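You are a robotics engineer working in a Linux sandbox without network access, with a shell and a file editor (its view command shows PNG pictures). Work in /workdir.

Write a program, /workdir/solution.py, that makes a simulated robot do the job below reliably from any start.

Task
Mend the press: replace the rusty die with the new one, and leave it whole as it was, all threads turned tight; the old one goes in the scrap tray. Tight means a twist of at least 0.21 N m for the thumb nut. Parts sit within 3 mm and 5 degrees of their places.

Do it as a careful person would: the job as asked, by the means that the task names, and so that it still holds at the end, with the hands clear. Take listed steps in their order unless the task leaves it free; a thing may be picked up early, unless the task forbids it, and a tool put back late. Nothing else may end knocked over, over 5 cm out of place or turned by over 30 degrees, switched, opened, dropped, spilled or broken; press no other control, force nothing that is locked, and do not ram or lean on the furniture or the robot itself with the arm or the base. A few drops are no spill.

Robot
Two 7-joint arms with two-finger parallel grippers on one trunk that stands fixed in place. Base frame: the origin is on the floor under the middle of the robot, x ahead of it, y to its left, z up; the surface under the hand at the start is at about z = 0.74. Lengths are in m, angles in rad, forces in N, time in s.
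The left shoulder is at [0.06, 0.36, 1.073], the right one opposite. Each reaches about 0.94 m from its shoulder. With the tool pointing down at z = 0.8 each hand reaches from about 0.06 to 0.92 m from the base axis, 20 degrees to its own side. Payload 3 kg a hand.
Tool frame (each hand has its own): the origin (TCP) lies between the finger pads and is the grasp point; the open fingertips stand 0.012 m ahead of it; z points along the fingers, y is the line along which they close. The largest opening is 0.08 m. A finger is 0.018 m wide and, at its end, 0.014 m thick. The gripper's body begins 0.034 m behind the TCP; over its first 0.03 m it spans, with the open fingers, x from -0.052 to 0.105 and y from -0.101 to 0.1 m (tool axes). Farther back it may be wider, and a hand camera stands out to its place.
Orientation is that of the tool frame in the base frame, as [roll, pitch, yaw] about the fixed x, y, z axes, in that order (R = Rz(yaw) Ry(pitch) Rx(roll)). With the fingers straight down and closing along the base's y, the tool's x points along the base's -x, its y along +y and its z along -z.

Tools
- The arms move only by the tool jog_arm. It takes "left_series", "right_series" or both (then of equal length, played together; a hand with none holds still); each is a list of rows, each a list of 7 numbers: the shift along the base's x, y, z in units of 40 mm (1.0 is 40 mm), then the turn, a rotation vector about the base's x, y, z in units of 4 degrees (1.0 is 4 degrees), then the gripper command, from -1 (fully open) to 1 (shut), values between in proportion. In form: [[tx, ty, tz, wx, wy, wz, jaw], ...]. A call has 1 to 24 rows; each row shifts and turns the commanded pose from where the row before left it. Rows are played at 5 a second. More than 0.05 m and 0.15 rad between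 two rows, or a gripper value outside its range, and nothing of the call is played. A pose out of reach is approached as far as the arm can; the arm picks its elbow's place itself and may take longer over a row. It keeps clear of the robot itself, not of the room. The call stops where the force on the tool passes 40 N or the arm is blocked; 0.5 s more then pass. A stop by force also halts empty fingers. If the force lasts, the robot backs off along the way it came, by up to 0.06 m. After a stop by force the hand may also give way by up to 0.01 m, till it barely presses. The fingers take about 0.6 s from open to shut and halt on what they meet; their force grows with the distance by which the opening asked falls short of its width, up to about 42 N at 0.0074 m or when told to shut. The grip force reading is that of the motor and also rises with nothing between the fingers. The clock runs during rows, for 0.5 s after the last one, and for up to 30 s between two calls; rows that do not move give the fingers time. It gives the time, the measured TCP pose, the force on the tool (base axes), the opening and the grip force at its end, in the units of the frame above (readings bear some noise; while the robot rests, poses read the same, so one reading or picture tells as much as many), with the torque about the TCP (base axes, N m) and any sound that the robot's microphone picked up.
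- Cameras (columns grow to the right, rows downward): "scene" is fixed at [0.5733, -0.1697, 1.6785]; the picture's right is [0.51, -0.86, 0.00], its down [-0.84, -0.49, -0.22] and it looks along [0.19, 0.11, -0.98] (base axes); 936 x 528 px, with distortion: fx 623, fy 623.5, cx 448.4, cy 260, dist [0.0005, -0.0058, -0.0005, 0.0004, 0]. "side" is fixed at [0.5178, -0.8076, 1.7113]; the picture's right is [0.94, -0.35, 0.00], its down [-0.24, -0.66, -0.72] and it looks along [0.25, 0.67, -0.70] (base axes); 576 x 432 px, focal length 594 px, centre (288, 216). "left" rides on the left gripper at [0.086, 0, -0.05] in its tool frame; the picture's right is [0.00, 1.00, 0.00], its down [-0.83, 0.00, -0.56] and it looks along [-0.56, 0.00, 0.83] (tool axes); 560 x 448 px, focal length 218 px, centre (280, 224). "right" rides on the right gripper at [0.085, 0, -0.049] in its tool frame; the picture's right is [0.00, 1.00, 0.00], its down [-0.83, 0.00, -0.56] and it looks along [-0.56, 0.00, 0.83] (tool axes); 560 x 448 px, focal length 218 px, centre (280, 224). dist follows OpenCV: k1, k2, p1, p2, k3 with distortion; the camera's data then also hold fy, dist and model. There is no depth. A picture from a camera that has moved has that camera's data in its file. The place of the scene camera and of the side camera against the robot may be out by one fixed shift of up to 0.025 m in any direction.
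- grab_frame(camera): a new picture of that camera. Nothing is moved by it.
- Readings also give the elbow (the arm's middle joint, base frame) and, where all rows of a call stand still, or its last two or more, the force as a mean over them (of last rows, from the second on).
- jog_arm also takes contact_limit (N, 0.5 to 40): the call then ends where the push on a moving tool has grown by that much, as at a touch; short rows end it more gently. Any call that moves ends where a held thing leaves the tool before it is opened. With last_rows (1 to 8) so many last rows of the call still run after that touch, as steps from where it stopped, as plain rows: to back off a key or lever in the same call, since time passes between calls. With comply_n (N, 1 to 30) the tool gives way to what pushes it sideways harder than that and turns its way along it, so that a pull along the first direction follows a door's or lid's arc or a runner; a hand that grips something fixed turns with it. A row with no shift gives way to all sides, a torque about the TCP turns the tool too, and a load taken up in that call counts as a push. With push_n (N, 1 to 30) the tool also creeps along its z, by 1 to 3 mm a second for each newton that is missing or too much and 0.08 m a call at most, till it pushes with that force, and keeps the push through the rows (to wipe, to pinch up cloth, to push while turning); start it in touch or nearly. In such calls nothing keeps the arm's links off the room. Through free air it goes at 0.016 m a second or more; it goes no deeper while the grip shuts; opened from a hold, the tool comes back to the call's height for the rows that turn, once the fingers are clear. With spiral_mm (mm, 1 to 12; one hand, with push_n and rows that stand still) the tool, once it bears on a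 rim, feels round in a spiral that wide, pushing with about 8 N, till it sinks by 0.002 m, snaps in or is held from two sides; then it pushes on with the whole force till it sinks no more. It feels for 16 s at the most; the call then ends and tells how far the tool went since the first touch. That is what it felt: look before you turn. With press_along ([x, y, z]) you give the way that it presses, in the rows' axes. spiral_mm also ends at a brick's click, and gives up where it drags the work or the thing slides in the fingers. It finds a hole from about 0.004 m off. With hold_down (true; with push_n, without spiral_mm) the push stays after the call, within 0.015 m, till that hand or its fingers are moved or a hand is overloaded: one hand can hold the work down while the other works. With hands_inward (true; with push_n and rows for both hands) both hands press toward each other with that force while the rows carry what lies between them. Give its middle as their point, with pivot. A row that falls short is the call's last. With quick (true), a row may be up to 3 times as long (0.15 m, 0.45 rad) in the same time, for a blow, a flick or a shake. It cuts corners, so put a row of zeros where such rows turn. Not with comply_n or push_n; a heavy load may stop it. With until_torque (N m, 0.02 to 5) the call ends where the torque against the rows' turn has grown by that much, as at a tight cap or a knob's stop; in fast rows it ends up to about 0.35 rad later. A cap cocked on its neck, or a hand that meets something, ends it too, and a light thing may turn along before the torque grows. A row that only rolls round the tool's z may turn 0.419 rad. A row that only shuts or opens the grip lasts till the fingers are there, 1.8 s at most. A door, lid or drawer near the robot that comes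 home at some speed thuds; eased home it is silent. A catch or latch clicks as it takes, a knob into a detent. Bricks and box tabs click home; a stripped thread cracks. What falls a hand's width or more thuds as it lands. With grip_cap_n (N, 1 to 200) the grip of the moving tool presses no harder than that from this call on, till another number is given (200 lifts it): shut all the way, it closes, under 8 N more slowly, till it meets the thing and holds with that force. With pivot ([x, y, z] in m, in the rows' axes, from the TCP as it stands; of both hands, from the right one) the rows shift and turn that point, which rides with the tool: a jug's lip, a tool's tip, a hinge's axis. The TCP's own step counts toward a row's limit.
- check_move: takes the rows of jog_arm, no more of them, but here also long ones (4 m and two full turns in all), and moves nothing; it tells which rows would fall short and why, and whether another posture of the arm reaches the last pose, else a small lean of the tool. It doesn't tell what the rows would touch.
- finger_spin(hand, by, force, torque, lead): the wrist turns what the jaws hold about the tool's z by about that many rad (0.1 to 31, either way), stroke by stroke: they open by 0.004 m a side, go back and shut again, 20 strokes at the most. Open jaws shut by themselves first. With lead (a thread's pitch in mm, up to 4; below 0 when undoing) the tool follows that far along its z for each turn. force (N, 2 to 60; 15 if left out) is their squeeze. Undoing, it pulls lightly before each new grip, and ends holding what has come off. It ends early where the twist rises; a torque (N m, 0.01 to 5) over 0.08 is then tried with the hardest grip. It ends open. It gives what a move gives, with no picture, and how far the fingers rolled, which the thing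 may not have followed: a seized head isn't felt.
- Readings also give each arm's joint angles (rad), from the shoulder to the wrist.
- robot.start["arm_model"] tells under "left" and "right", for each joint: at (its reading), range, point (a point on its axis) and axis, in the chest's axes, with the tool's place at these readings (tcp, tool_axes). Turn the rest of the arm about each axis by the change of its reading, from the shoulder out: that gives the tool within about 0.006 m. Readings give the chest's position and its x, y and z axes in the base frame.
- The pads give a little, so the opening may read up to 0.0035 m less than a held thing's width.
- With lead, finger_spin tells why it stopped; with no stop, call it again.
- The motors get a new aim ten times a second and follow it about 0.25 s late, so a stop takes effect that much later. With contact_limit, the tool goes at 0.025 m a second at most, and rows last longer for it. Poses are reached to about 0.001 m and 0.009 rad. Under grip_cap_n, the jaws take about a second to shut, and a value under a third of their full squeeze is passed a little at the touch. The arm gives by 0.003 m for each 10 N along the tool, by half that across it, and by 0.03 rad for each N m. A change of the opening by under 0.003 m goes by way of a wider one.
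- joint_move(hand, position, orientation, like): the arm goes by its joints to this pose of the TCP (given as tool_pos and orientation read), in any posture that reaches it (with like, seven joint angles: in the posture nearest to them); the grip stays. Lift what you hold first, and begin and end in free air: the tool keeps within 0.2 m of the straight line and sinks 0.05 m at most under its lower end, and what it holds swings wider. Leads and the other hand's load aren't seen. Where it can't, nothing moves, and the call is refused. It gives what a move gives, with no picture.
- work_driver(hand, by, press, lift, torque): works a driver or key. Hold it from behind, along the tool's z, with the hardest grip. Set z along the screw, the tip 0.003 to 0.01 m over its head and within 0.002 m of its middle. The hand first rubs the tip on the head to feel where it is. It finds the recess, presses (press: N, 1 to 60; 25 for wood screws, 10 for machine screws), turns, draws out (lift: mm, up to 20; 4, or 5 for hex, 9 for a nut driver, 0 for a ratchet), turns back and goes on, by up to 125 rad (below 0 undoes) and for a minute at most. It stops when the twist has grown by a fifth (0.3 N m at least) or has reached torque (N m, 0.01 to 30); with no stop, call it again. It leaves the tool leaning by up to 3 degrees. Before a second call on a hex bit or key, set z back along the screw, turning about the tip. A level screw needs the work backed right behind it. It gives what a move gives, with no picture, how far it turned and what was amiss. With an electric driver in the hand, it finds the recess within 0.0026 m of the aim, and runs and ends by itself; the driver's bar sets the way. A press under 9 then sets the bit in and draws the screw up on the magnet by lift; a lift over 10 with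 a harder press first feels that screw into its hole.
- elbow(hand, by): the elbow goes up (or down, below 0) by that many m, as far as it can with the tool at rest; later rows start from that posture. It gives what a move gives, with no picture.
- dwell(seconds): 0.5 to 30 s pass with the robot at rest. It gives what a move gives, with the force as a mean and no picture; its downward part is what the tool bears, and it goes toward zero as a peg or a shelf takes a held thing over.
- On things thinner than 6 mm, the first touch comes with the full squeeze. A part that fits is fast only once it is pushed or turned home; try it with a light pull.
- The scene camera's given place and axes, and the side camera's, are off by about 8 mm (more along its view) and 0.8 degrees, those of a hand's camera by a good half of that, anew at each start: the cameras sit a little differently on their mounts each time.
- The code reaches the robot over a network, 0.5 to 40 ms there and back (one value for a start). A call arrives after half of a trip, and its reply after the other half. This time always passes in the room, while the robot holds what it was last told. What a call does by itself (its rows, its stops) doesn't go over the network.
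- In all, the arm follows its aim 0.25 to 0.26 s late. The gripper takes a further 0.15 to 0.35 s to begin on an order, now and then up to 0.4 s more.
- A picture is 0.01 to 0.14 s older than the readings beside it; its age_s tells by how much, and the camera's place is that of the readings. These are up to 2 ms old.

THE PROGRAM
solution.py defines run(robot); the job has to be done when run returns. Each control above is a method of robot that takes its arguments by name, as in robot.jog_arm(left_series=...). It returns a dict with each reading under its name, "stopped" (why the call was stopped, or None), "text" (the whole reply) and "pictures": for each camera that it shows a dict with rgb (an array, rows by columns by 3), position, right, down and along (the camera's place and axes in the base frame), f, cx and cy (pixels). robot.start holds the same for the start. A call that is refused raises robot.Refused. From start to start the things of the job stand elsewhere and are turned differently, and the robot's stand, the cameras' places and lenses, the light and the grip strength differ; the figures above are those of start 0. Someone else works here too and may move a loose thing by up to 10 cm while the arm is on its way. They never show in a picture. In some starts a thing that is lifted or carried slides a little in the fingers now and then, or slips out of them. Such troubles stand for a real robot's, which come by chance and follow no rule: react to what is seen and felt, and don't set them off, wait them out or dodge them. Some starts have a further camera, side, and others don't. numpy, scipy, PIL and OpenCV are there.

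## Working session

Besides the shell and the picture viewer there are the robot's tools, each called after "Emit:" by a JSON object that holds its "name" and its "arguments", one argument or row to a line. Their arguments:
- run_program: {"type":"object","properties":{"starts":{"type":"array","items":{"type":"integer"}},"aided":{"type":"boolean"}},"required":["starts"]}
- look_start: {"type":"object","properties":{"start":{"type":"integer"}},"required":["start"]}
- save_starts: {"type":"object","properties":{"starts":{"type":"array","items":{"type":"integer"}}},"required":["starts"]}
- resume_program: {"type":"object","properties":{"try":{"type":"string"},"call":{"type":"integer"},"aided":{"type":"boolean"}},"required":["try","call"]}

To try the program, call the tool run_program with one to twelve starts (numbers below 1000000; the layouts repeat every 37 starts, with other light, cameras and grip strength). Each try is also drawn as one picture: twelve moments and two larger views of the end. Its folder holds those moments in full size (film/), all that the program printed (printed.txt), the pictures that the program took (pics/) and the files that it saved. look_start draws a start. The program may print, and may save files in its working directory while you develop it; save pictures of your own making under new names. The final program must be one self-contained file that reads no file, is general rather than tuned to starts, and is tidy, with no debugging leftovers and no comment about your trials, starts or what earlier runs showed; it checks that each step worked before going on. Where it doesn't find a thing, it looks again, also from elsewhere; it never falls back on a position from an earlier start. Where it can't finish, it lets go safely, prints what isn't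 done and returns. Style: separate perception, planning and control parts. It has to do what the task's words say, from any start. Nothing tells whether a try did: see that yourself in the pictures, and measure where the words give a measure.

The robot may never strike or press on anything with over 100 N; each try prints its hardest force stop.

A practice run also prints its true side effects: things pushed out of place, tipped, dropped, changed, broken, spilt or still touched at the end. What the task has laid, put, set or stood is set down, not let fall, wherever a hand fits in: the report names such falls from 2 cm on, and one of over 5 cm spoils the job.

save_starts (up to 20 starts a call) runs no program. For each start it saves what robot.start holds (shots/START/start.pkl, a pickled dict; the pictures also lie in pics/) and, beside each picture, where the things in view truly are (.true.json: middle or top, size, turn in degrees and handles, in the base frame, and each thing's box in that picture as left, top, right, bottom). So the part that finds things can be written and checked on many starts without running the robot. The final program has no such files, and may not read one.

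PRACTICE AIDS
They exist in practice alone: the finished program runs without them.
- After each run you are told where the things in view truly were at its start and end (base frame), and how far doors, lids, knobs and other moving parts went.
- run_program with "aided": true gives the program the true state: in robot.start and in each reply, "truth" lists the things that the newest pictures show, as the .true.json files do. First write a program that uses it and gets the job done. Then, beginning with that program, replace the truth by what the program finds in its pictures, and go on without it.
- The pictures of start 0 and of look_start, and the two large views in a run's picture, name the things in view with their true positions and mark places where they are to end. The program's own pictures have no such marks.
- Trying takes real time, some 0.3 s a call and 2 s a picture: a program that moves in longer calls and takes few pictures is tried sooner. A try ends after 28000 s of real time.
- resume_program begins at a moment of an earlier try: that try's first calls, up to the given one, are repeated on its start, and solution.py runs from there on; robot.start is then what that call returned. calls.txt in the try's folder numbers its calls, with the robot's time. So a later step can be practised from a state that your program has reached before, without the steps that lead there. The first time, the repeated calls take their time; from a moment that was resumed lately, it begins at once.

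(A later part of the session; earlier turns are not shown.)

View /workdir/view/g1.png

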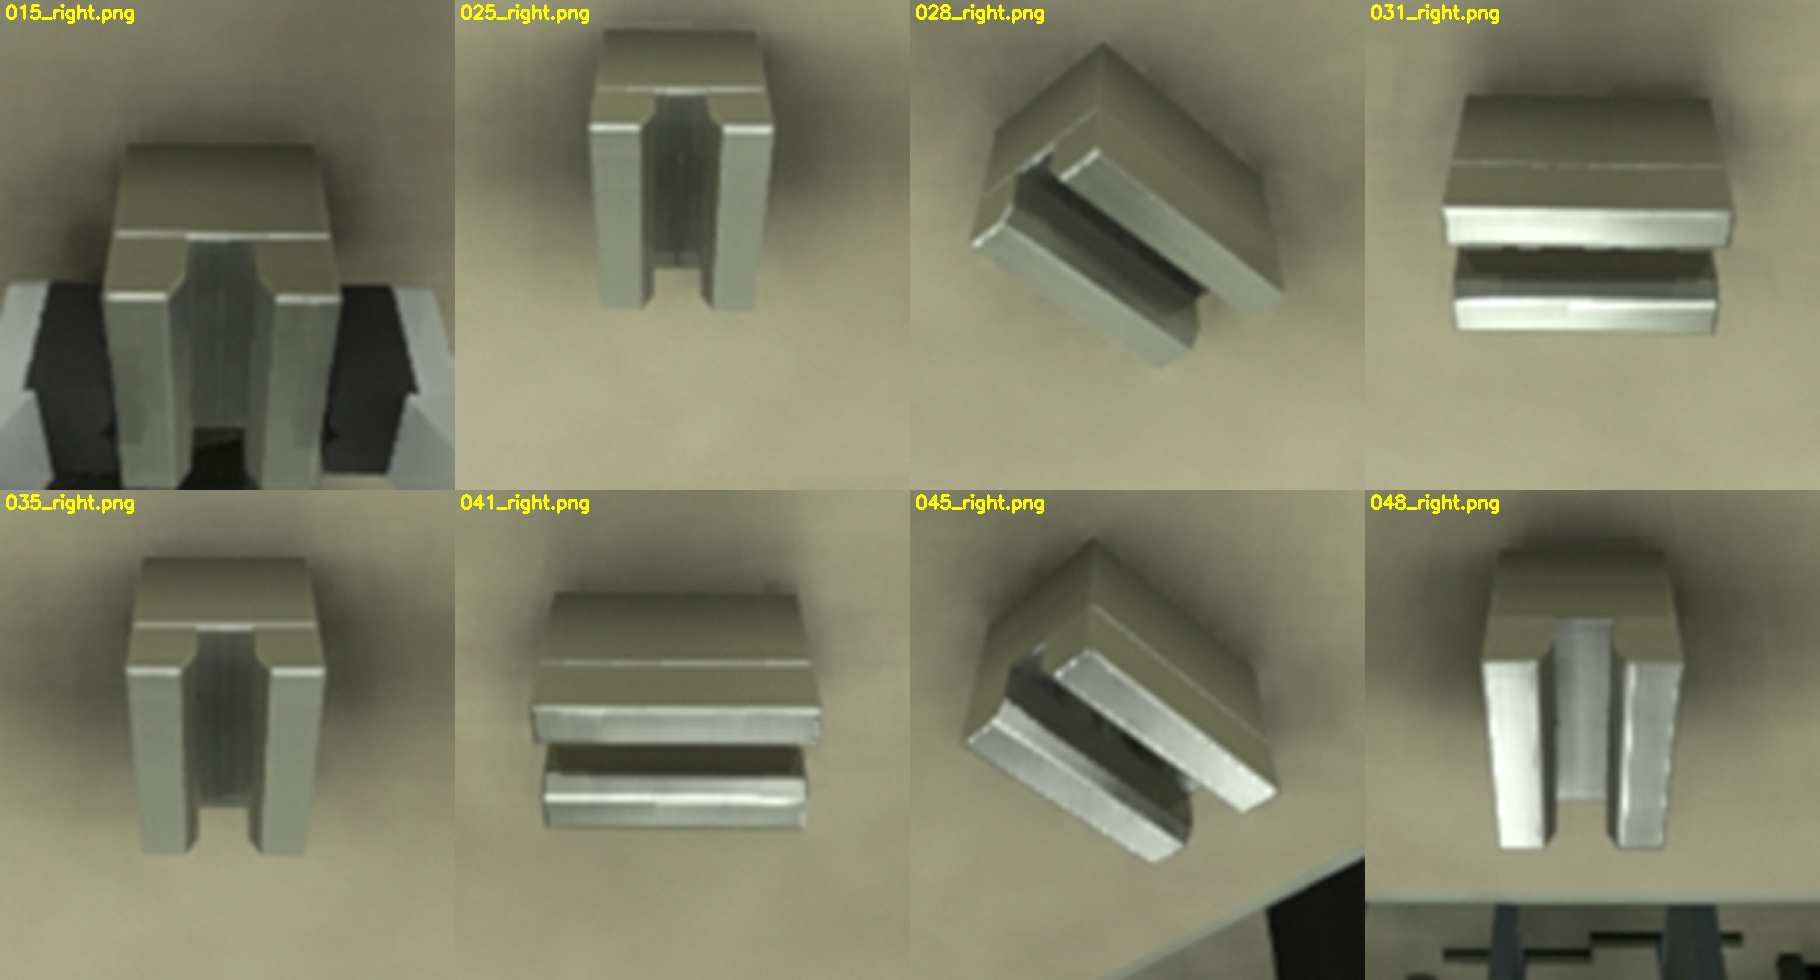

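View /workdir/view/g.png

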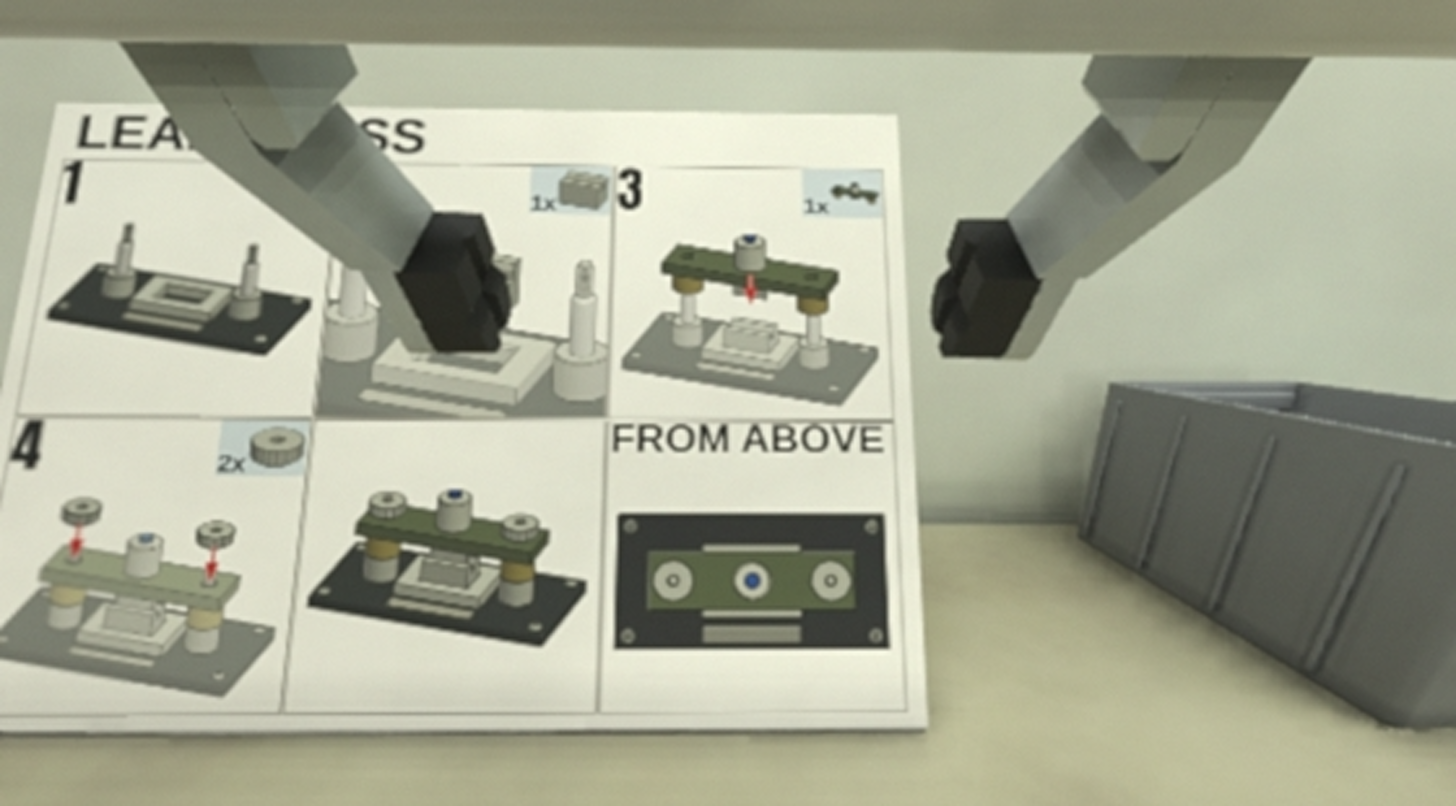

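```bash
cd /workdir; cat > dev/dims.py <<'E'
import numpy as np, cv2, json, glob, sys
from scipy.spatial.transform import Rotation as Rot
from scipy.ndimage import map_coordinates
np.set_printoptions(precision=4,suppress=True,linewidth=160)
class V:
    def __init__(s,f):
        s.f=f; s.im=cv2.imread(f); j=json.load(open(f[:-4]+'.json')); s.j=j
        s.R0=np.array([j['right'],j['down'],j['along']]); s.c0=np.array(j['position'])
        u,_,vt=np.linalg.svd(s.R0); s.R0=u@vt
        g=cv2.GaussianBlur(s.im.astype(np.float32),(0,0),0.7)
        s.gx=cv2.Sobel(g,-1,1,0)/8; s.gy=cv2.Sobel(g,-1,0,1)/8
    def cam(s,m): return Rot.from_rotvec(m[3:6]).as_matrix()@s.R0, s.c0+s.R0.T@m[:3]
    def proj(s,P,m):
        R,c=s.cam(m); q=(P-c)@R.T
        return q[:,:2]/q[:,2:]*s.j['f']*(1+m[6])+[s.j['cx']+m[7],s.j['cy']+m[8]]
def line(a,b,n):
    t=(np.arange(n)+.5)[:,None]/n; a=np.array(a,float); b=np.array(b,float)
    return a+t*(b-a), np.tile((b-a)/np.linalg.norm(b-a),(n,1))
def rect(x0,x1,y0,y1,z,n=16):
    c=[(x0,y0,z),(x1,y0,z),(x1,y1,z),(x0,y1,z)]
    return [line(c[i],c[(i+1)%4],n) for i in range(4)]
def circ(x,y,z,r,n=24):
    a=np.arange(n)*2*np.pi/n
    return [(np.c_[x+r*np.cos(a),y+r*np.sin(a),np.full(n,z)],np.c_[-np.sin(a),np.cos(a),0*a])]
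def sil(x,y,z0,z1,r,c):
    d=c[:2]-[x,y]; L=np.linalg.norm(d); a=np.arctan2(d[1],d[0]); b=np.arccos(min(1,r/L))
    return [line((x+r*np.cos(t),y+r*np.sin(t),z0),(x+r*np.cos(t),y+r*np.sin(t),z1),8) for t in (a+b,a-b)]
def hidden(P,c,boxes,cyls,e=0.0004):
    D=c-P; h=np.zeros(len(P),bool)
    for lo,hi in boxes:
        a=(np.array(lo)+e-P)/D; b=(np.array(hi)-e-P)/D
        h|=np.maximum(np.minimum(a,b).max(1),0)<np.minimum(np.maximum(a,b).min(1),1)
    for x,y,z0,z1,r in cyls:
        o=P[:,:2]-[x,y]; A=(D[:,:2]**2).sum(1); B=(o*D[:,:2]).sum(1); q=B*B-A*((o**2).sum(1)-(r-e)**2); s=np.sqrt(np.maximum(q,0))
        a=(z0+e-P[:,2])/D[:,2]; b=(z1-e-P[:,2])/D[:,2]
        h|=(q>0)&(np.maximum(np.maximum((-B-s)/A,np.minimum(a,b)),0)<np.minimum((-B+s)/A,np.maximum(a,b)))
    return h
D0=dict(X=0.768,Y=-0.015,px0=-0.056,px1=0.04,py=0.098,pz=0.752,fx=0.026,fy=0.033,fz=0.762,ix=0.0135,iy=0.0205,iz=0.76,lx0=-0.05,lx1=-0.036,ly=0.033,cr=0.012,cz=0.774,sp=0.058,
        sr=0.004,sz=0.825,gr=0.006,gz=0.804,bx=0.021,by=0.076,bz0=0.796,bz1=0.808,kr=0.013,kz=0.838,dr=0.006,dz=0.84,nr=0.015,nz=0.822,scx0=-0.048,scx1=0.032,scy=0.09,scr=0.004,scz=0.754,hr=0.0062)
def model(d,c,kind):
    c=c-[d['X'],d['Y'],0]
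    E=rect(d['px0'],d['px1'],-d['py'],d['py'],d['pz'])+rect(d['px0'],d['px1'],-d['py'],d['py'],0.74)+rect(-d['fx'],d['fx'],-d['fy'],d['fy'],d['fz'])+rect(d['lx0'],d['lx1'],-d['ly'],d['ly'],d['pz']+0.0003,8)
    B=[((d['px0'],-d['py'],0.7),(d['px1'],d['py'],d['pz']))]; C=[]
    for s in (-1,1):
        y=s*d['sp']
        for x in (d['scx0'],d['scx1']): E+=circ(x,s*d['scy'],d['scz'],d['scr'],12)
        if kind!='full': E+=circ(0,y,d['sz'],d['sr']*0.85,12)+sil(0,y,0.81,d['sz']-0.001,d['sr'],c)
        if kind in('bare','die'): E+=circ(0,y,d['cz'],d['cr'])+sil(0,y,0.78,d['gz'],d['gr'],c)
        C+=[(0,y,0.75,d['cz'],d['cr']),(0,y,0.75,d['gz'],d['gr']),(0,y,0.75,d['sz'],d['sr'])]
        if kind=='full': E+=circ(0,y,d['nz'],d['nr']); C+=[(0,y,0.808,d['nz'],d['nr'])]
        if kind in('full','bridge'): C+=[(0,y,0.774,0.8,0.011)]
    if kind=='bare': E+=rect(-d['ix'],d['ix'],-d['iy'],d['iy'],d['iz'],8)
    else: B+=[((-.013,-.02,0.75),(.013,.02,0.779))]
    B+=[((-d['fx'],-d['fy'],0.74),(d['fx'],d['fy'],0.7595))]
    if kind in('full','bridge'):
        E+=rect(-d['bx'],d['bx'],-d['by'],d['by'],d['bz1'])+rect(-d['bx'],d['bx'],-d['by'],d['by'],d['bz0'])+circ(0,0,d['kz'],d['kr'])+circ(0,0,d['dz'],d['dr'],16)+sil(0,0,0.81,0.835,d['kr'],c)
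        B+=[((-d['bx'],-d['by'],d['bz0']),(d['bx'],d['by'],d['bz1']))]; C+=[(0,0,0.8,d['kz'],d['kr'])]
    P=np.vstack([e[0] for e in E]); T=np.vstack([e[1] for e in E])
    return P+[d['X'],d['Y'],0],T,lambda:~hidden(P,c,B,C)
def run(items,iters):
    keys=list(D0); x=np.r_[np.zeros(9),[D0[k] for k in keys]]; x0=x.copy(); x[7:9]=-0.5; x0[7:9]=-0.5
    prior=np.r_[[.01]*3,[.02]*3,1e-2,1,1,[.003]*len(keys)]
    for k in ('X','Y','nz','dz'): prior[9+keys.index(k)]=0.0003
    for it,k in enumerate(iters):
        H=np.diag(1/prior**2); g=(x0-x)/prior**2; res=[]
        for v,kind,vis in items:
            d=dict(zip(keys,x[9:])); c=v.cam(x)[1]; P,T,f=model(d,c,kind); ok=f()
            uv=v.proj(P,x); t=v.proj(P+T*1e-4,x)-uv; n=np.c_[-t[:,1],t[:,0]]; n/=np.linalg.norm(n,axis=1)[:,None]
            ok&=(uv[:,0]>5)&(uv[:,0]<555)&(uv[:,1]>5)&(uv[:,1]<vis)&((P-c)@v.R0[2]>0.02)
            uv=uv[ok]; n=n[ok]; o=np.arange(-k,k+.01,.25); S=(uv[:,None]+o[None,:,None]*n[:,None]).astype(np.float32)
            s=np.linalg.norm(cv2.remap(v.gx,S,None,1)*n[:,None,:1]+cv2.remap(v.gy,S,None,1)*n[:,None,1:],axis=2)
            i=(s*np.exp(-.5*(o/k)**2*1.0)).argmax(1); r=o[i]; w=np.minimum(s.max(1)/15,1)*(i>0)*(i<len(o)-1)/(1+(r/(k/3))**2)
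            J=[]
            for j in range(len(x)):
                y=x.copy(); y[j]+=1e-5; J.append(((v.proj(model(dict(zip(keys,y[9:])),c,kind)[0],y)[ok]-uv)*n).sum(1)/1e-5)
            J=np.array(J).T; H+=J.T@(J*w[:,None]); g+=J.T@(w*r); res.append(r[w>.3]); v.uv=uv
        x+=np.linalg.solve(H,g)
    print('rms',[round(float(np.sqrt((r**2).mean())),2) for r in res]); print(x[:9]); print({k:round(float(a),4) for k,a in zip(keys,x[9:])})
    return x
if __name__=='__main__':
    a=sorted(glob.glob('runs/003_start1/pics/*right.png')); b=sorted(glob.glob('runs/008_start1/pics/*right.png')); c=sorted(glob.glob('runs/007_start1/pics/*right.png'))
    items=[(V(a[i]),'full',288) for i in (1,2,4,5,6,7,8,12)]+[(V(f),'bare',288) for f in b[-5:]]+[(V(c[i]),'die',288) for i in (-4,-3,-1)]+[(V(c[3]),'bridge',288)]
    x=run(items,[8,8,6,6,4,4,3,3,2,2,2,1.5,1.5,1.5])
    ims=[]
    for v,_,_ in [items[i] for i in (1,4,5,9,11,12)]:
        im=cv2.resize(v.im,None,fx=2,fy=2,interpolation=cv2.INTER_CUBIC)
        for p in v.uv: cv2.circle(im,(int((p[0]*2+.5)*16),int((p[1]*2+.5)*16)),14,(0,0,255),-1,cv2.LINE_AA,4)
        ims.append(im[100:620,240:880])
    cv2.imwrite('view/g.png',np.vstack([np.hstack(ims[:3]),np.hstack(ims[3:])]))
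E
time python3 dev/dims.py
```

```text
rms [0.32, 0.3, 0.32, 0.38, 0.4, 0.35, 0.36, 0.33, 0.29, 0.34, 0.36, 0.33, 0.29, 0.27, 0.36, 0.31, 0.42]
[-0.001   0.0016 -0.005  -0.0157  0.0064  0.0088 -0.0005 -0.6482 -0.5822]
{'X': 0.7687, 'Y': -0.015, 'px0': -0.0496, 'px1': 0.0497, 'py': 0.0997, 'pz': 0.7509, 'fx': 0.0261, 'fy': 0.0361, 'fz': 0.7624, 'ix': 0.0129, 'iy': 0.02, 'iz': 0.7612, 'lx0': -0.0508, 'lx1': -0.0443, 'ly': 0.0355, 'cr': 0.0131, 'cz': 0.7737, 'sp': 0.0578, 'sr': 0.004, 'sz': 0.8245, 'gr': 0.0061, 'gz': 0.804, 'bx': 0.0228, 'by': 0.0768, 'bz0': 0.8005, 'bz1': 0.8055, 'kr': 0.0136, 'kz': 0.8351, 'dr': 0.0061, 'dz': 0.8392, 'nr': 0.0147, 'nz': 0.8219, 'scx0': -0.0456, 'scx1': 0.0347, 'scy': 0.0953, 'scr': 0.0049, 'scz': 0.7504, 'hr': 0.0062}/workdir/dev/dims.py:31: RuntimeWarning: divide by zero encountered in divide
  a=(np.array(lo)+e-P)/D; b=(np.array(hi)-e-P)/D

real	0m8.382s
user	0m15.847s
sys	0m0.195s
```

View /workdir/view/g.png

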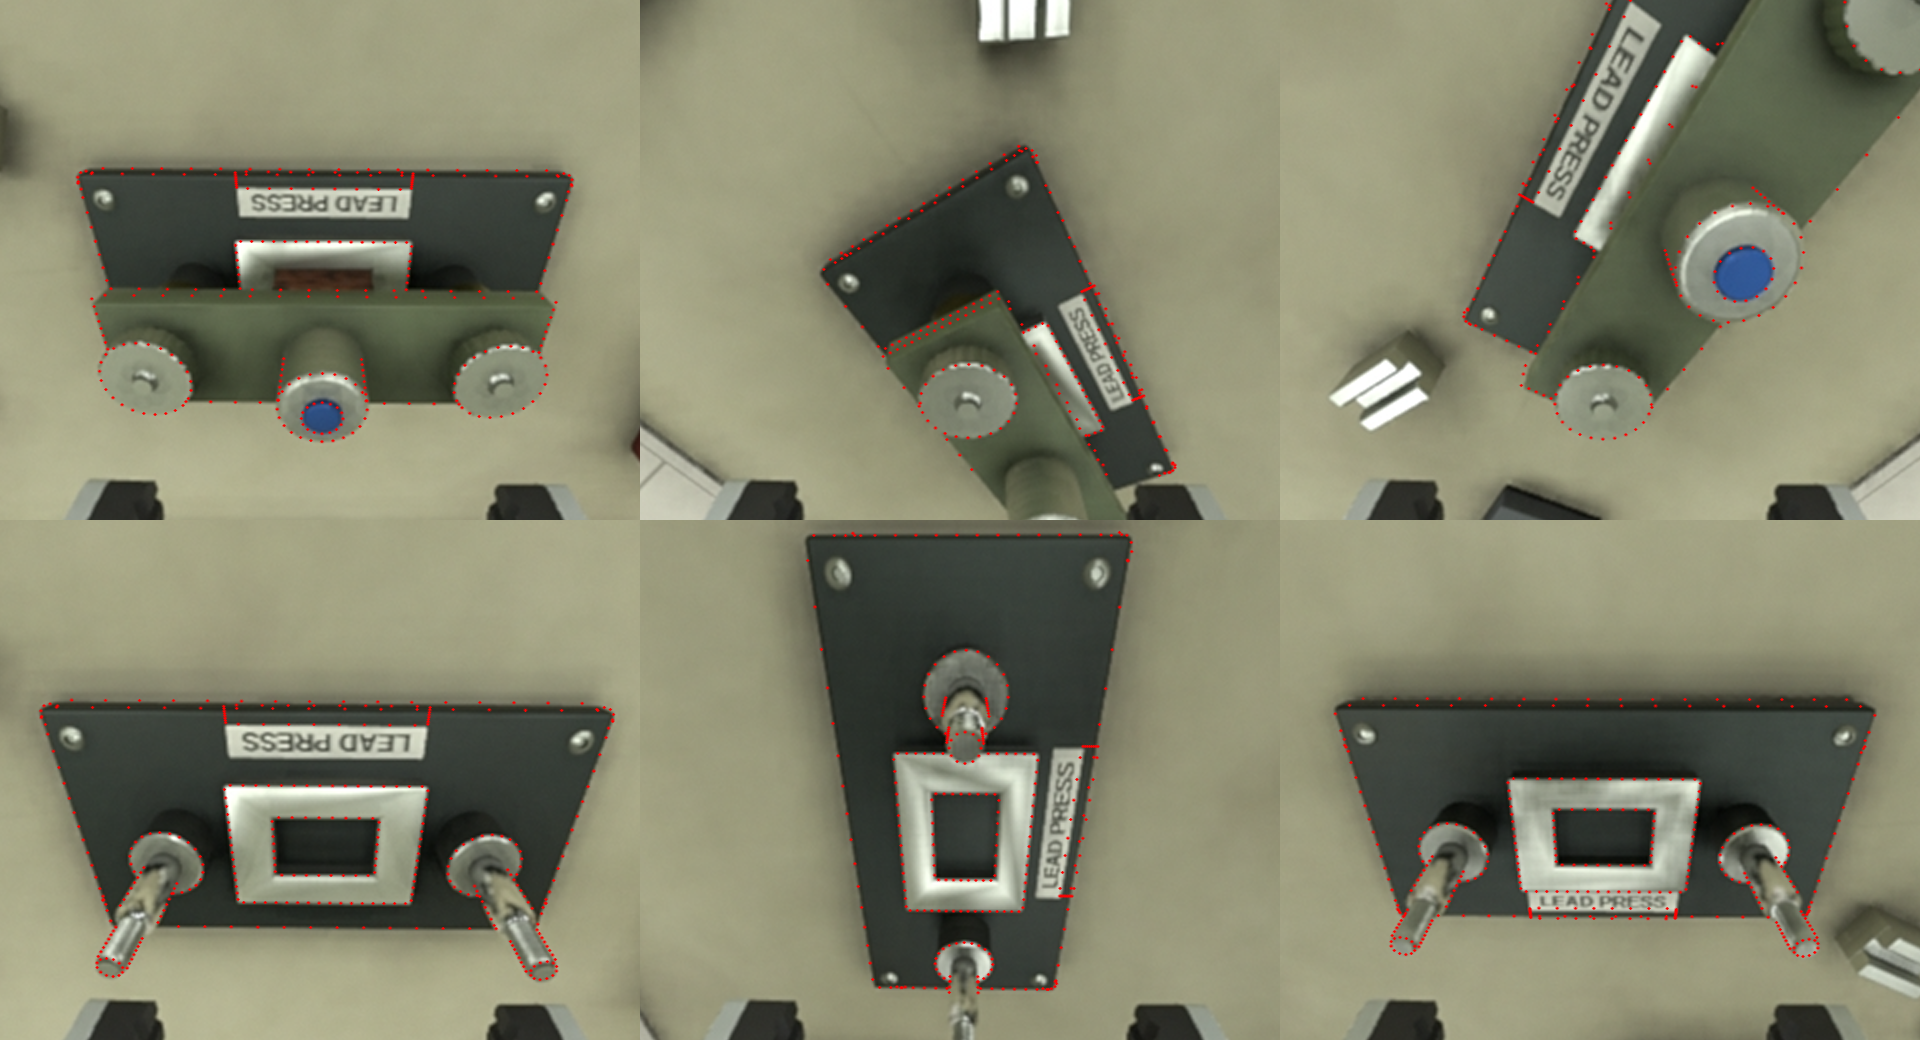

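```bash
cd /workdir && ls && ls dev runs && cat dev/base.py
```

```text
dev
pics
runs
shots
solution.py
start0
view
dev:
base.py
dims.py
e1.py
e10.py
e11.py
e12.py
e13.py
e2.py
e3.py
e4.py
e5.py
e6.py
e7.py
e8.py
e9.py
grid.py
mont.py
summ.py

runs:
003_start1
004_start1
005_start1
006_start1
007_start1
008_start1
009_start1
010_start1
011_start1
012_start1
013_start1
013_start12
013_start8
014_start1
014_start12
015_start1
import numpy as np, time, os, pickle, json
from scipy.spatial.transform import Rotation as Rot
np.set_printoptions(precision=4, suppress=True, linewidth=160)
DOWN = np.array([[-1.,0,0],[0,1,0],[0,0,-1]])
def Rz(a): return Rot.from_euler('z',a,degrees=True).as_matrix()
def Ry(a): return Rot.from_euler('y',a,degrees=True).as_matrix()
def Rx(a): return Rot.from_euler('x',a,degrees=True).as_matrix()
class H:
    def __init__(s, robot, side, jaw=-1):
        s.r=robot; s.side=side; s.last=robot.start; s.jaw=jaw
    @property
    def p(s): return np.array(s.last[s.side+'_tool_pos'])
    @property
    def R(s): return Rot.from_euler('xyz',s.last[s.side+'_orientation']).as_matrix()
    def show(s,tag=''):
        l=s.last; k=s.side
        print(tag,'t',l['t'],'p',s.p,'rv',np.degrees(Rot.from_matrix(s.R@DOWN.T).as_rotvec()).round(2),'F',l[k+'_ft_force'],'T',l[k+'_ft_torque'],'open',l[k+'_opening'],'ff',l[k+'_finger_force'],'stop',(l['stopped'] or '')[:70])
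    def jog(s,rows,**kw):
        s.last=s.r.jog_arm(**{s.side+'_series':[[float(v) for v in r] for r in rows]},**kw); return s.last
    def go(s,p,R=None,step=0.04,rstep=0.12,tail=0,**kw):
        R=s.R if R is None else R
        d=np.array(p)-s.p; w=Rot.from_matrix(R@s.R.T).as_rotvec()
        n=int(max(1,np.ceil(np.linalg.norm(d)/step),np.ceil(np.linalg.norm(w)/rstep)))
        rows=[[*(d/n/0.04),*(np.degrees(w)/n/4),s.jaw]]*n+[[0]*6+[s.jaw]]*tail
        for i in range(0,len(rows),24):
            s.jog(rows[i:i+24],**kw)
            if s.last['stopped']: break
        return s.last
    def grip(s,w,n=1,**kw):
        s.jaw=float(np.clip(1-w/0.04,-1,1)); return s.jog([[0]*6+[s.jaw]]*n,**kw)
    def pic(s,cam=None):
        r=s.r.grab_frame(camera=cam or s.side); return r
def truth(r,name):
    t=r['truth']
    if isinstance(t,dict): t=t['things']
    return [x for x in t if x['name']==name]
def extra(r):
    return [l for l in r['text'].split('\n') if not l.startswith(('left_','right_','chest','t:','right joints','left joints'))]
def tr(r,*names):
    for x in r['truth']:
        if x['name'] in names: print('   T',x['name'],x['centre'],x['yaw'],x['tilt'],x['foot_top_z'])
def settle(h,p,R,n=3,tol=0.0004):
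    for i in range(n):
        h.go(p,R)
        if np.linalg.norm(h.p-p)<tol: break
def roll(h,deg,dz=0,**kw):
    k=int(np.ceil(abs(deg)/23.5))
    return h.jog([[0,0,dz/0.04/k,0,0,deg/k/4,h.jaw]]*k,**kw)
def turn_to(h,yaw,frm):
    roll(h,yaw-frm)
def unscrew(h,n,y0,y1):
    for i in range(12):
        h.grip(0.0,grip_cap_n=20); h.show('grip')
        roll(h,y1-y0,dz=0.00125*(y1-y0)/360,quick=True); h.show('turn')
        z=h.p[2]
        h.jog([[0,0,0.075,0,0,0,h.jaw]]); h.show('pull')
        if h.p[2]-z>0.0015: return True
        h.jog([[0,0,-0.075,0,0,0,h.jaw]])
        h.grip(0.042)
        roll(h,y0-y1)
def setdown(h,p,w):
    h.go([p[0],p[1],p[2]+0.012]); h.go([p[0],p[1],p[2]-0.006],step=0.002,contact_limit=3); h.show('down'); print(extra(h.last))
    h.grip(w); h.show('open')
```

```bash
cd /workdir && cat dev/dims.py && cat dev/summ.py && cat dev/grid.py
```

```text
import numpy as np, cv2, json, glob, sys
from scipy.spatial.transform import Rotation as Rot
from scipy.ndimage import map_coordinates
np.set_printoptions(precision=4,suppress=True,linewidth=160)
class V:
    def __init__(s,f):
        s.f=f; s.im=cv2.imread(f); j=json.load(open(f[:-4]+'.json')); s.j=j
        s.R0=np.array([j['right'],j['down'],j['along']]); s.c0=np.array(j['position'])
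        u,_,vt=np.linalg.svd(s.R0); s.R0=u@vt
        g=cv2.GaussianBlur(s.im.astype(np.float32),(0,0),0.7)
        s.gx=cv2.Sobel(g,-1,1,0)/8; s.gy=cv2.Sobel(g,-1,0,1)/8
    def cam(s,m): return Rot.from_rotvec(m[3:6]).as_matrix()@s.R0, s.c0+s.R0.T@m[:3]
    def proj(s,P,m):
        R,c=s.cam(m); q=(P-c)@R.T
        return q[:,:2]/q[:,2:]*s.j['f']*(1+m[6])+[s.j['cx']+m[7],s.j['cy']+m[8]]
def line(a,b,n):
    t=(np.arange(n)+.5)[:,None]/n; a=np.array(a,float); b=np.array(b,float)
    return a+t*(b-a), np.tile((b-a)/np.linalg.norm(b-a),(n,1))
def rect(x0,x1,y0,y1,z,n=16):
    c=[(x0,y0,z),(x1,y0,z),(x1,y1,z),(x0,y1,z)]
    return [line(c[i],c[(i+1)%4],n) for i in range(4)]
def circ(x,y,z,r,n=24):
    a=np.arange(n)*2*np.pi/n
    return [(np.c_[x+r*np.cos(a),y+r*np.sin(a),np.full(n,z)],np.c_[-np.sin(a),np.cos(a),0*a])]
def sil(x,y,z0,z1,r,c):
    d=c[:2]-[x,y]; L=np.linalg.norm(d); a=np.arctan2(d[1],d[0]); b=np.arccos(min(1,r/L))
    return [line((x+r*np.cos(t),y+r*np.sin(t),z0),(x+r*np.cos(t),y+r*np.sin(t),z1),8) for t in (a+b,a-b)]
def hidden(P,c,boxes,cyls,e=0.0004):
    D=c-P; h=np.zeros(len(P),bool)
    for lo,hi in boxes:
        a=(np.array(lo)+e-P)/D; b=(np.array(hi)-e-P)/D
        h|=np.maximum(np.minimum(a,b).max(1),0)<np.minimum(np.maximum(a,b).min(1),1)
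    for x,y,z0,z1,r in cyls:
        o=P[:,:2]-[x,y]; A=(D[:,:2]**2).sum(1); B=(o*D[:,:2]).sum(1); q=B*B-A*((o**2).sum(1)-(r-e)**2); s=np.sqrt(np.maximum(q,0))
        a=(z0+e-P[:,2])/D[:,2]; b=(z1-e-P[:,2])/D[:,2]
        h|=(q>0)&(np.maximum(np.maximum((-B-s)/A,np.minimum(a,b)),0)<np.minimum((-B+s)/A,np.maximum(a,b)))
    return h
D0=dict(X=0.768,Y=-0.015,px0=-0.056,px1=0.04,py=0.098,pz=0.752,fx=0.026,fy=0.033,fz=0.762,ix=0.0135,iy=0.0205,iz=0.76,lx0=-0.05,lx1=-0.036,ly=0.033,cr=0.012,cz=0.774,sp=0.058,
        sr=0.004,sz=0.825,gr=0.006,gz=0.804,bx=0.021,by=0.076,bz0=0.796,bz1=0.808,kr=0.013,kz=0.838,dr=0.006,dz=0.84,nr=0.015,nz=0.822,scx0=-0.048,scx1=0.032,scy=0.09,scr=0.004,scz=0.754,hr=0.0062)
def model(d,c,kind):
    c=c-[d['X'],d['Y'],0]
    E=rect(d['px0'],d['px1'],-d['py'],d['py'],d['pz'])+rect(d['px0'],d['px1'],-d['py'],d['py'],0.74)+rect(-d['fx'],d['fx'],-d['fy'],d['fy'],d['fz'])+rect(d['lx0'],d['lx1'],-d['ly'],d['ly'],d['pz']+0.0003,8)
    B=[((d['px0'],-d['py'],0.7),(d['px1'],d['py'],d['pz']))]; C=[]
    for s in (-1,1):
        y=s*d['sp']
        for x in (d['scx0'],d['scx1']): E+=circ(x,s*d['scy'],d['scz'],d['scr'],12)
        if kind!='full': E+=circ(0,y,d['sz'],d['sr']*0.85,12)+sil(0,y,0.81,d['sz']-0.001,d['sr'],c)
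        if kind in('bare','die'): E+=circ(0,y,d['cz'],d['cr'])+sil(0,y,0.78,d['gz'],d['gr'],c)
        C+=[(0,y,0.75,d['cz'],d['cr']),(0,y,0.75,d['gz'],d['gr']),(0,y,0.75,d['sz'],d['sr'])]
        if kind=='full': E+=circ(0,y,d['nz'],d['nr']); C+=[(0,y,0.808,d['nz'],d['nr'])]
        if kind in('full','bridge'): C+=[(0,y,0.774,0.8,0.011)]
    if kind=='bare': E+=rect(-d['ix'],d['ix'],-d['iy'],d['iy'],d['iz'],8)
    else: B+=[((-.013,-.02,0.75),(.013,.02,0.779))]
    B+=[((-d['fx'],-d['fy'],0.74),(d['fx'],d['fy'],0.7595))]
    if kind in('full','bridge'):
        E+=rect(-d['bx'],d['bx'],-d['by'],d['by'],d['bz1'])+rect(-d['bx'],d['bx'],-d['by'],d['by'],d['bz0'])+circ(0,0,d['kz'],d['kr'])+circ(0,0,d['dz'],d['dr'],16)+sil(0,0,0.81,0.835,d['kr'],c)
        B+=[((-d['bx'],-d['by'],d['bz0']),(d['bx'],d['by'],d['bz1']))]; C+=[(0,0,0.8,d['kz'],d['kr'])]
    P=np.vstack([e[0] for e in E]); T=np.vstack([e[1] for e in E])
    return P+[d['X'],d['Y'],0],T,lambda:~hidden(P,c,B,C)
def run(items,iters):
    keys=list(D0); x=np.r_[np.zeros(9),[D0[k] for k in keys]]; x0=x.copy(); x[7:9]=-0.5; x0[7:9]=-0.5
    prior=np.r_[[.01]*3,[.02]*3,1e-2,1,1,[.003]*len(keys)]
    for k in ('X','Y','nz','dz'): prior[9+keys.index(k)]=0.0003
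    for it,k in enumerate(iters):
        H=np.diag(1/prior**2); g=(x0-x)/prior**2; res=[]
        for v,kind,vis in items:
            d=dict(zip(keys,x[9:])); c=v.cam(x)[1]; P,T,f=model(d,c,kind); ok=f()
            uv=v.proj(P,x); t=v.proj(P+T*1e-4,x)-uv; n=np.c_[-t[:,1],t[:,0]]; n/=np.linalg.norm(n,axis=1)[:,None]
            ok&=(uv[:,0]>5)&(uv[:,0]<555)&(uv[:,1]>5)&(uv[:,1]<vis)&((P-c)@v.R0[2]>0.02)
            uv=uv[ok]; n=n[ok]; o=np.arange(-k,k+.01,.25); S=(uv[:,None]+o[None,:,None]*n[:,None]).astype(np.float32)
            s=np.linalg.norm(cv2.remap(v.gx,S,None,1)*n[:,None,:1]+cv2.remap(v.gy,S,None,1)*n[:,None,1:],axis=2)
            i=(s*np.exp(-.5*(o/k)**2*1.0)).argmax(1); r=o[i]; w=np.minimum(s.max(1)/15,1)*(i>0)*(i<len(o)-1)/(1+(r/(k/3))**2)
            J=[]
            for j in range(len(x)):
                y=x.copy(); y[j]+=1e-5; J.append(((v.proj(model(dict(zip(keys,y[9:])),c,kind)[0],y)[ok]-uv)*n).sum(1)/1e-5)
            J=np.array(J).T; H+=J.T@(J*w[:,None]); g+=J.T@(w*r); res.append(r[w>.3]); v.uv=uv
        x+=np.linalg.solve(H,g)
    print('rms',[round(float(np.sqrt((r**2).mean())),2) for r in res]); print(x[:9]); print({k:round(float(a),4) for k,a in zip(keys,x[9:])})
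    return x
if __name__=='__main__':
    a=sorted(glob.glob('runs/003_start1/pics/*right.png')); b=sorted(glob.glob('runs/008_start1/pics/*right.png')); c=sorted(glob.glob('runs/007_start1/pics/*right.png'))
    items=[(V(a[i]),'full',288) for i in (1,2,4,5,6,7,8,12)]+[(V(f),'bare',288) for f in b[-5:]]+[(V(c[i]),'die',288) for i in (-4,-3,-1)]+[(V(c[3]),'bridge',288)]
    x=run(items,[8,8,6,6,4,4,3,3,2,2,2,1.5,1.5,1.5])
    ims=[]
    for v,_,_ in [items[i] for i in (1,4,5,9,11,12)]:
        im=cv2.resize(v.im,None,fx=2,fy=2,interpolation=cv2.INTER_CUBIC)
        for p in v.uv: cv2.circle(im,(int((p[0]*2+.5)*16),int((p[1]*2+.5)*16)),14,(0,0,255),-1,cv2.LINE_AA,4)
        ims.append(im[100:620,240:880])
    cv2.imwrite('view/g.png',np.vstack([np.hstack(ims[:3]),np.hstack(ims[3:])]))
import json,glob,pickle
for s in range(37):
    d=pickle.load(open(f'shots/{s}/start.pkl','rb'))
    th={}
    for c in ['scene','side','left','right']:
        try: t=json.load(open(f'shots/{s}/pics/000_{c}.true.json'))
        except: continue
        n=0
        for x in t['things']:
            nm=x['name']
            if nm=='thumb nut': nm+=str(x['centre'])
            th.setdefault(nm,x)
    print('==',s,[k for k in d['pictures'] if k in('scene','side','left','right')],d['left_tool_pos'],d['right_tool_pos'],d['chest position'],d['pictures']['scene']['position'])
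    for k,x in th.items():
        if k=='former scrap': continue
        print('   ',x['name'],x.get('centre',x.get('top')),x['size'],x['yaw'],x.get('tilt'),x.get('foot_top_z'))
import sys,cv2,numpy as np
def grid(files,out,cols=3,scale=1.0,crop=None):
    ims=[]
    for f in files:
        im=cv2.imread(f)
        if crop: im=im[crop[1]:crop[3],crop[0]:crop[2]]
        im=cv2.resize(im,None,fx=scale,fy=scale,interpolation=cv2.INTER_CUBIC if scale>1 else cv2.INTER_AREA)
        cv2.putText(im,f.split('/')[-1],(5,18),0,0.6,(0,255,255),2); ims.append(im)
    h=max(i.shape[0] for i in ims); w=max(i.shape[1] for i in ims)
    ims=[cv2.copyMakeBorder(i,0,h-i.shape[0],0,w-i.shape[1],0) for i in ims]
    while len(ims)%cols: ims.append(np.zeros_like(ims[0]))
    cv2.imwrite(out,np.vstack([np.hstack(ims[i:i+cols]) for i in range(0,len(ims),cols)]))
if __name__=='__main__':
    crop=[int(x) for x in sys.argv[3].split(',')] if sys.argv[3]!='-' else None
    grid(sys.argv[4:],'view/g.png',int(sys.argv[1]),float(sys.argv[2]),crop)
```

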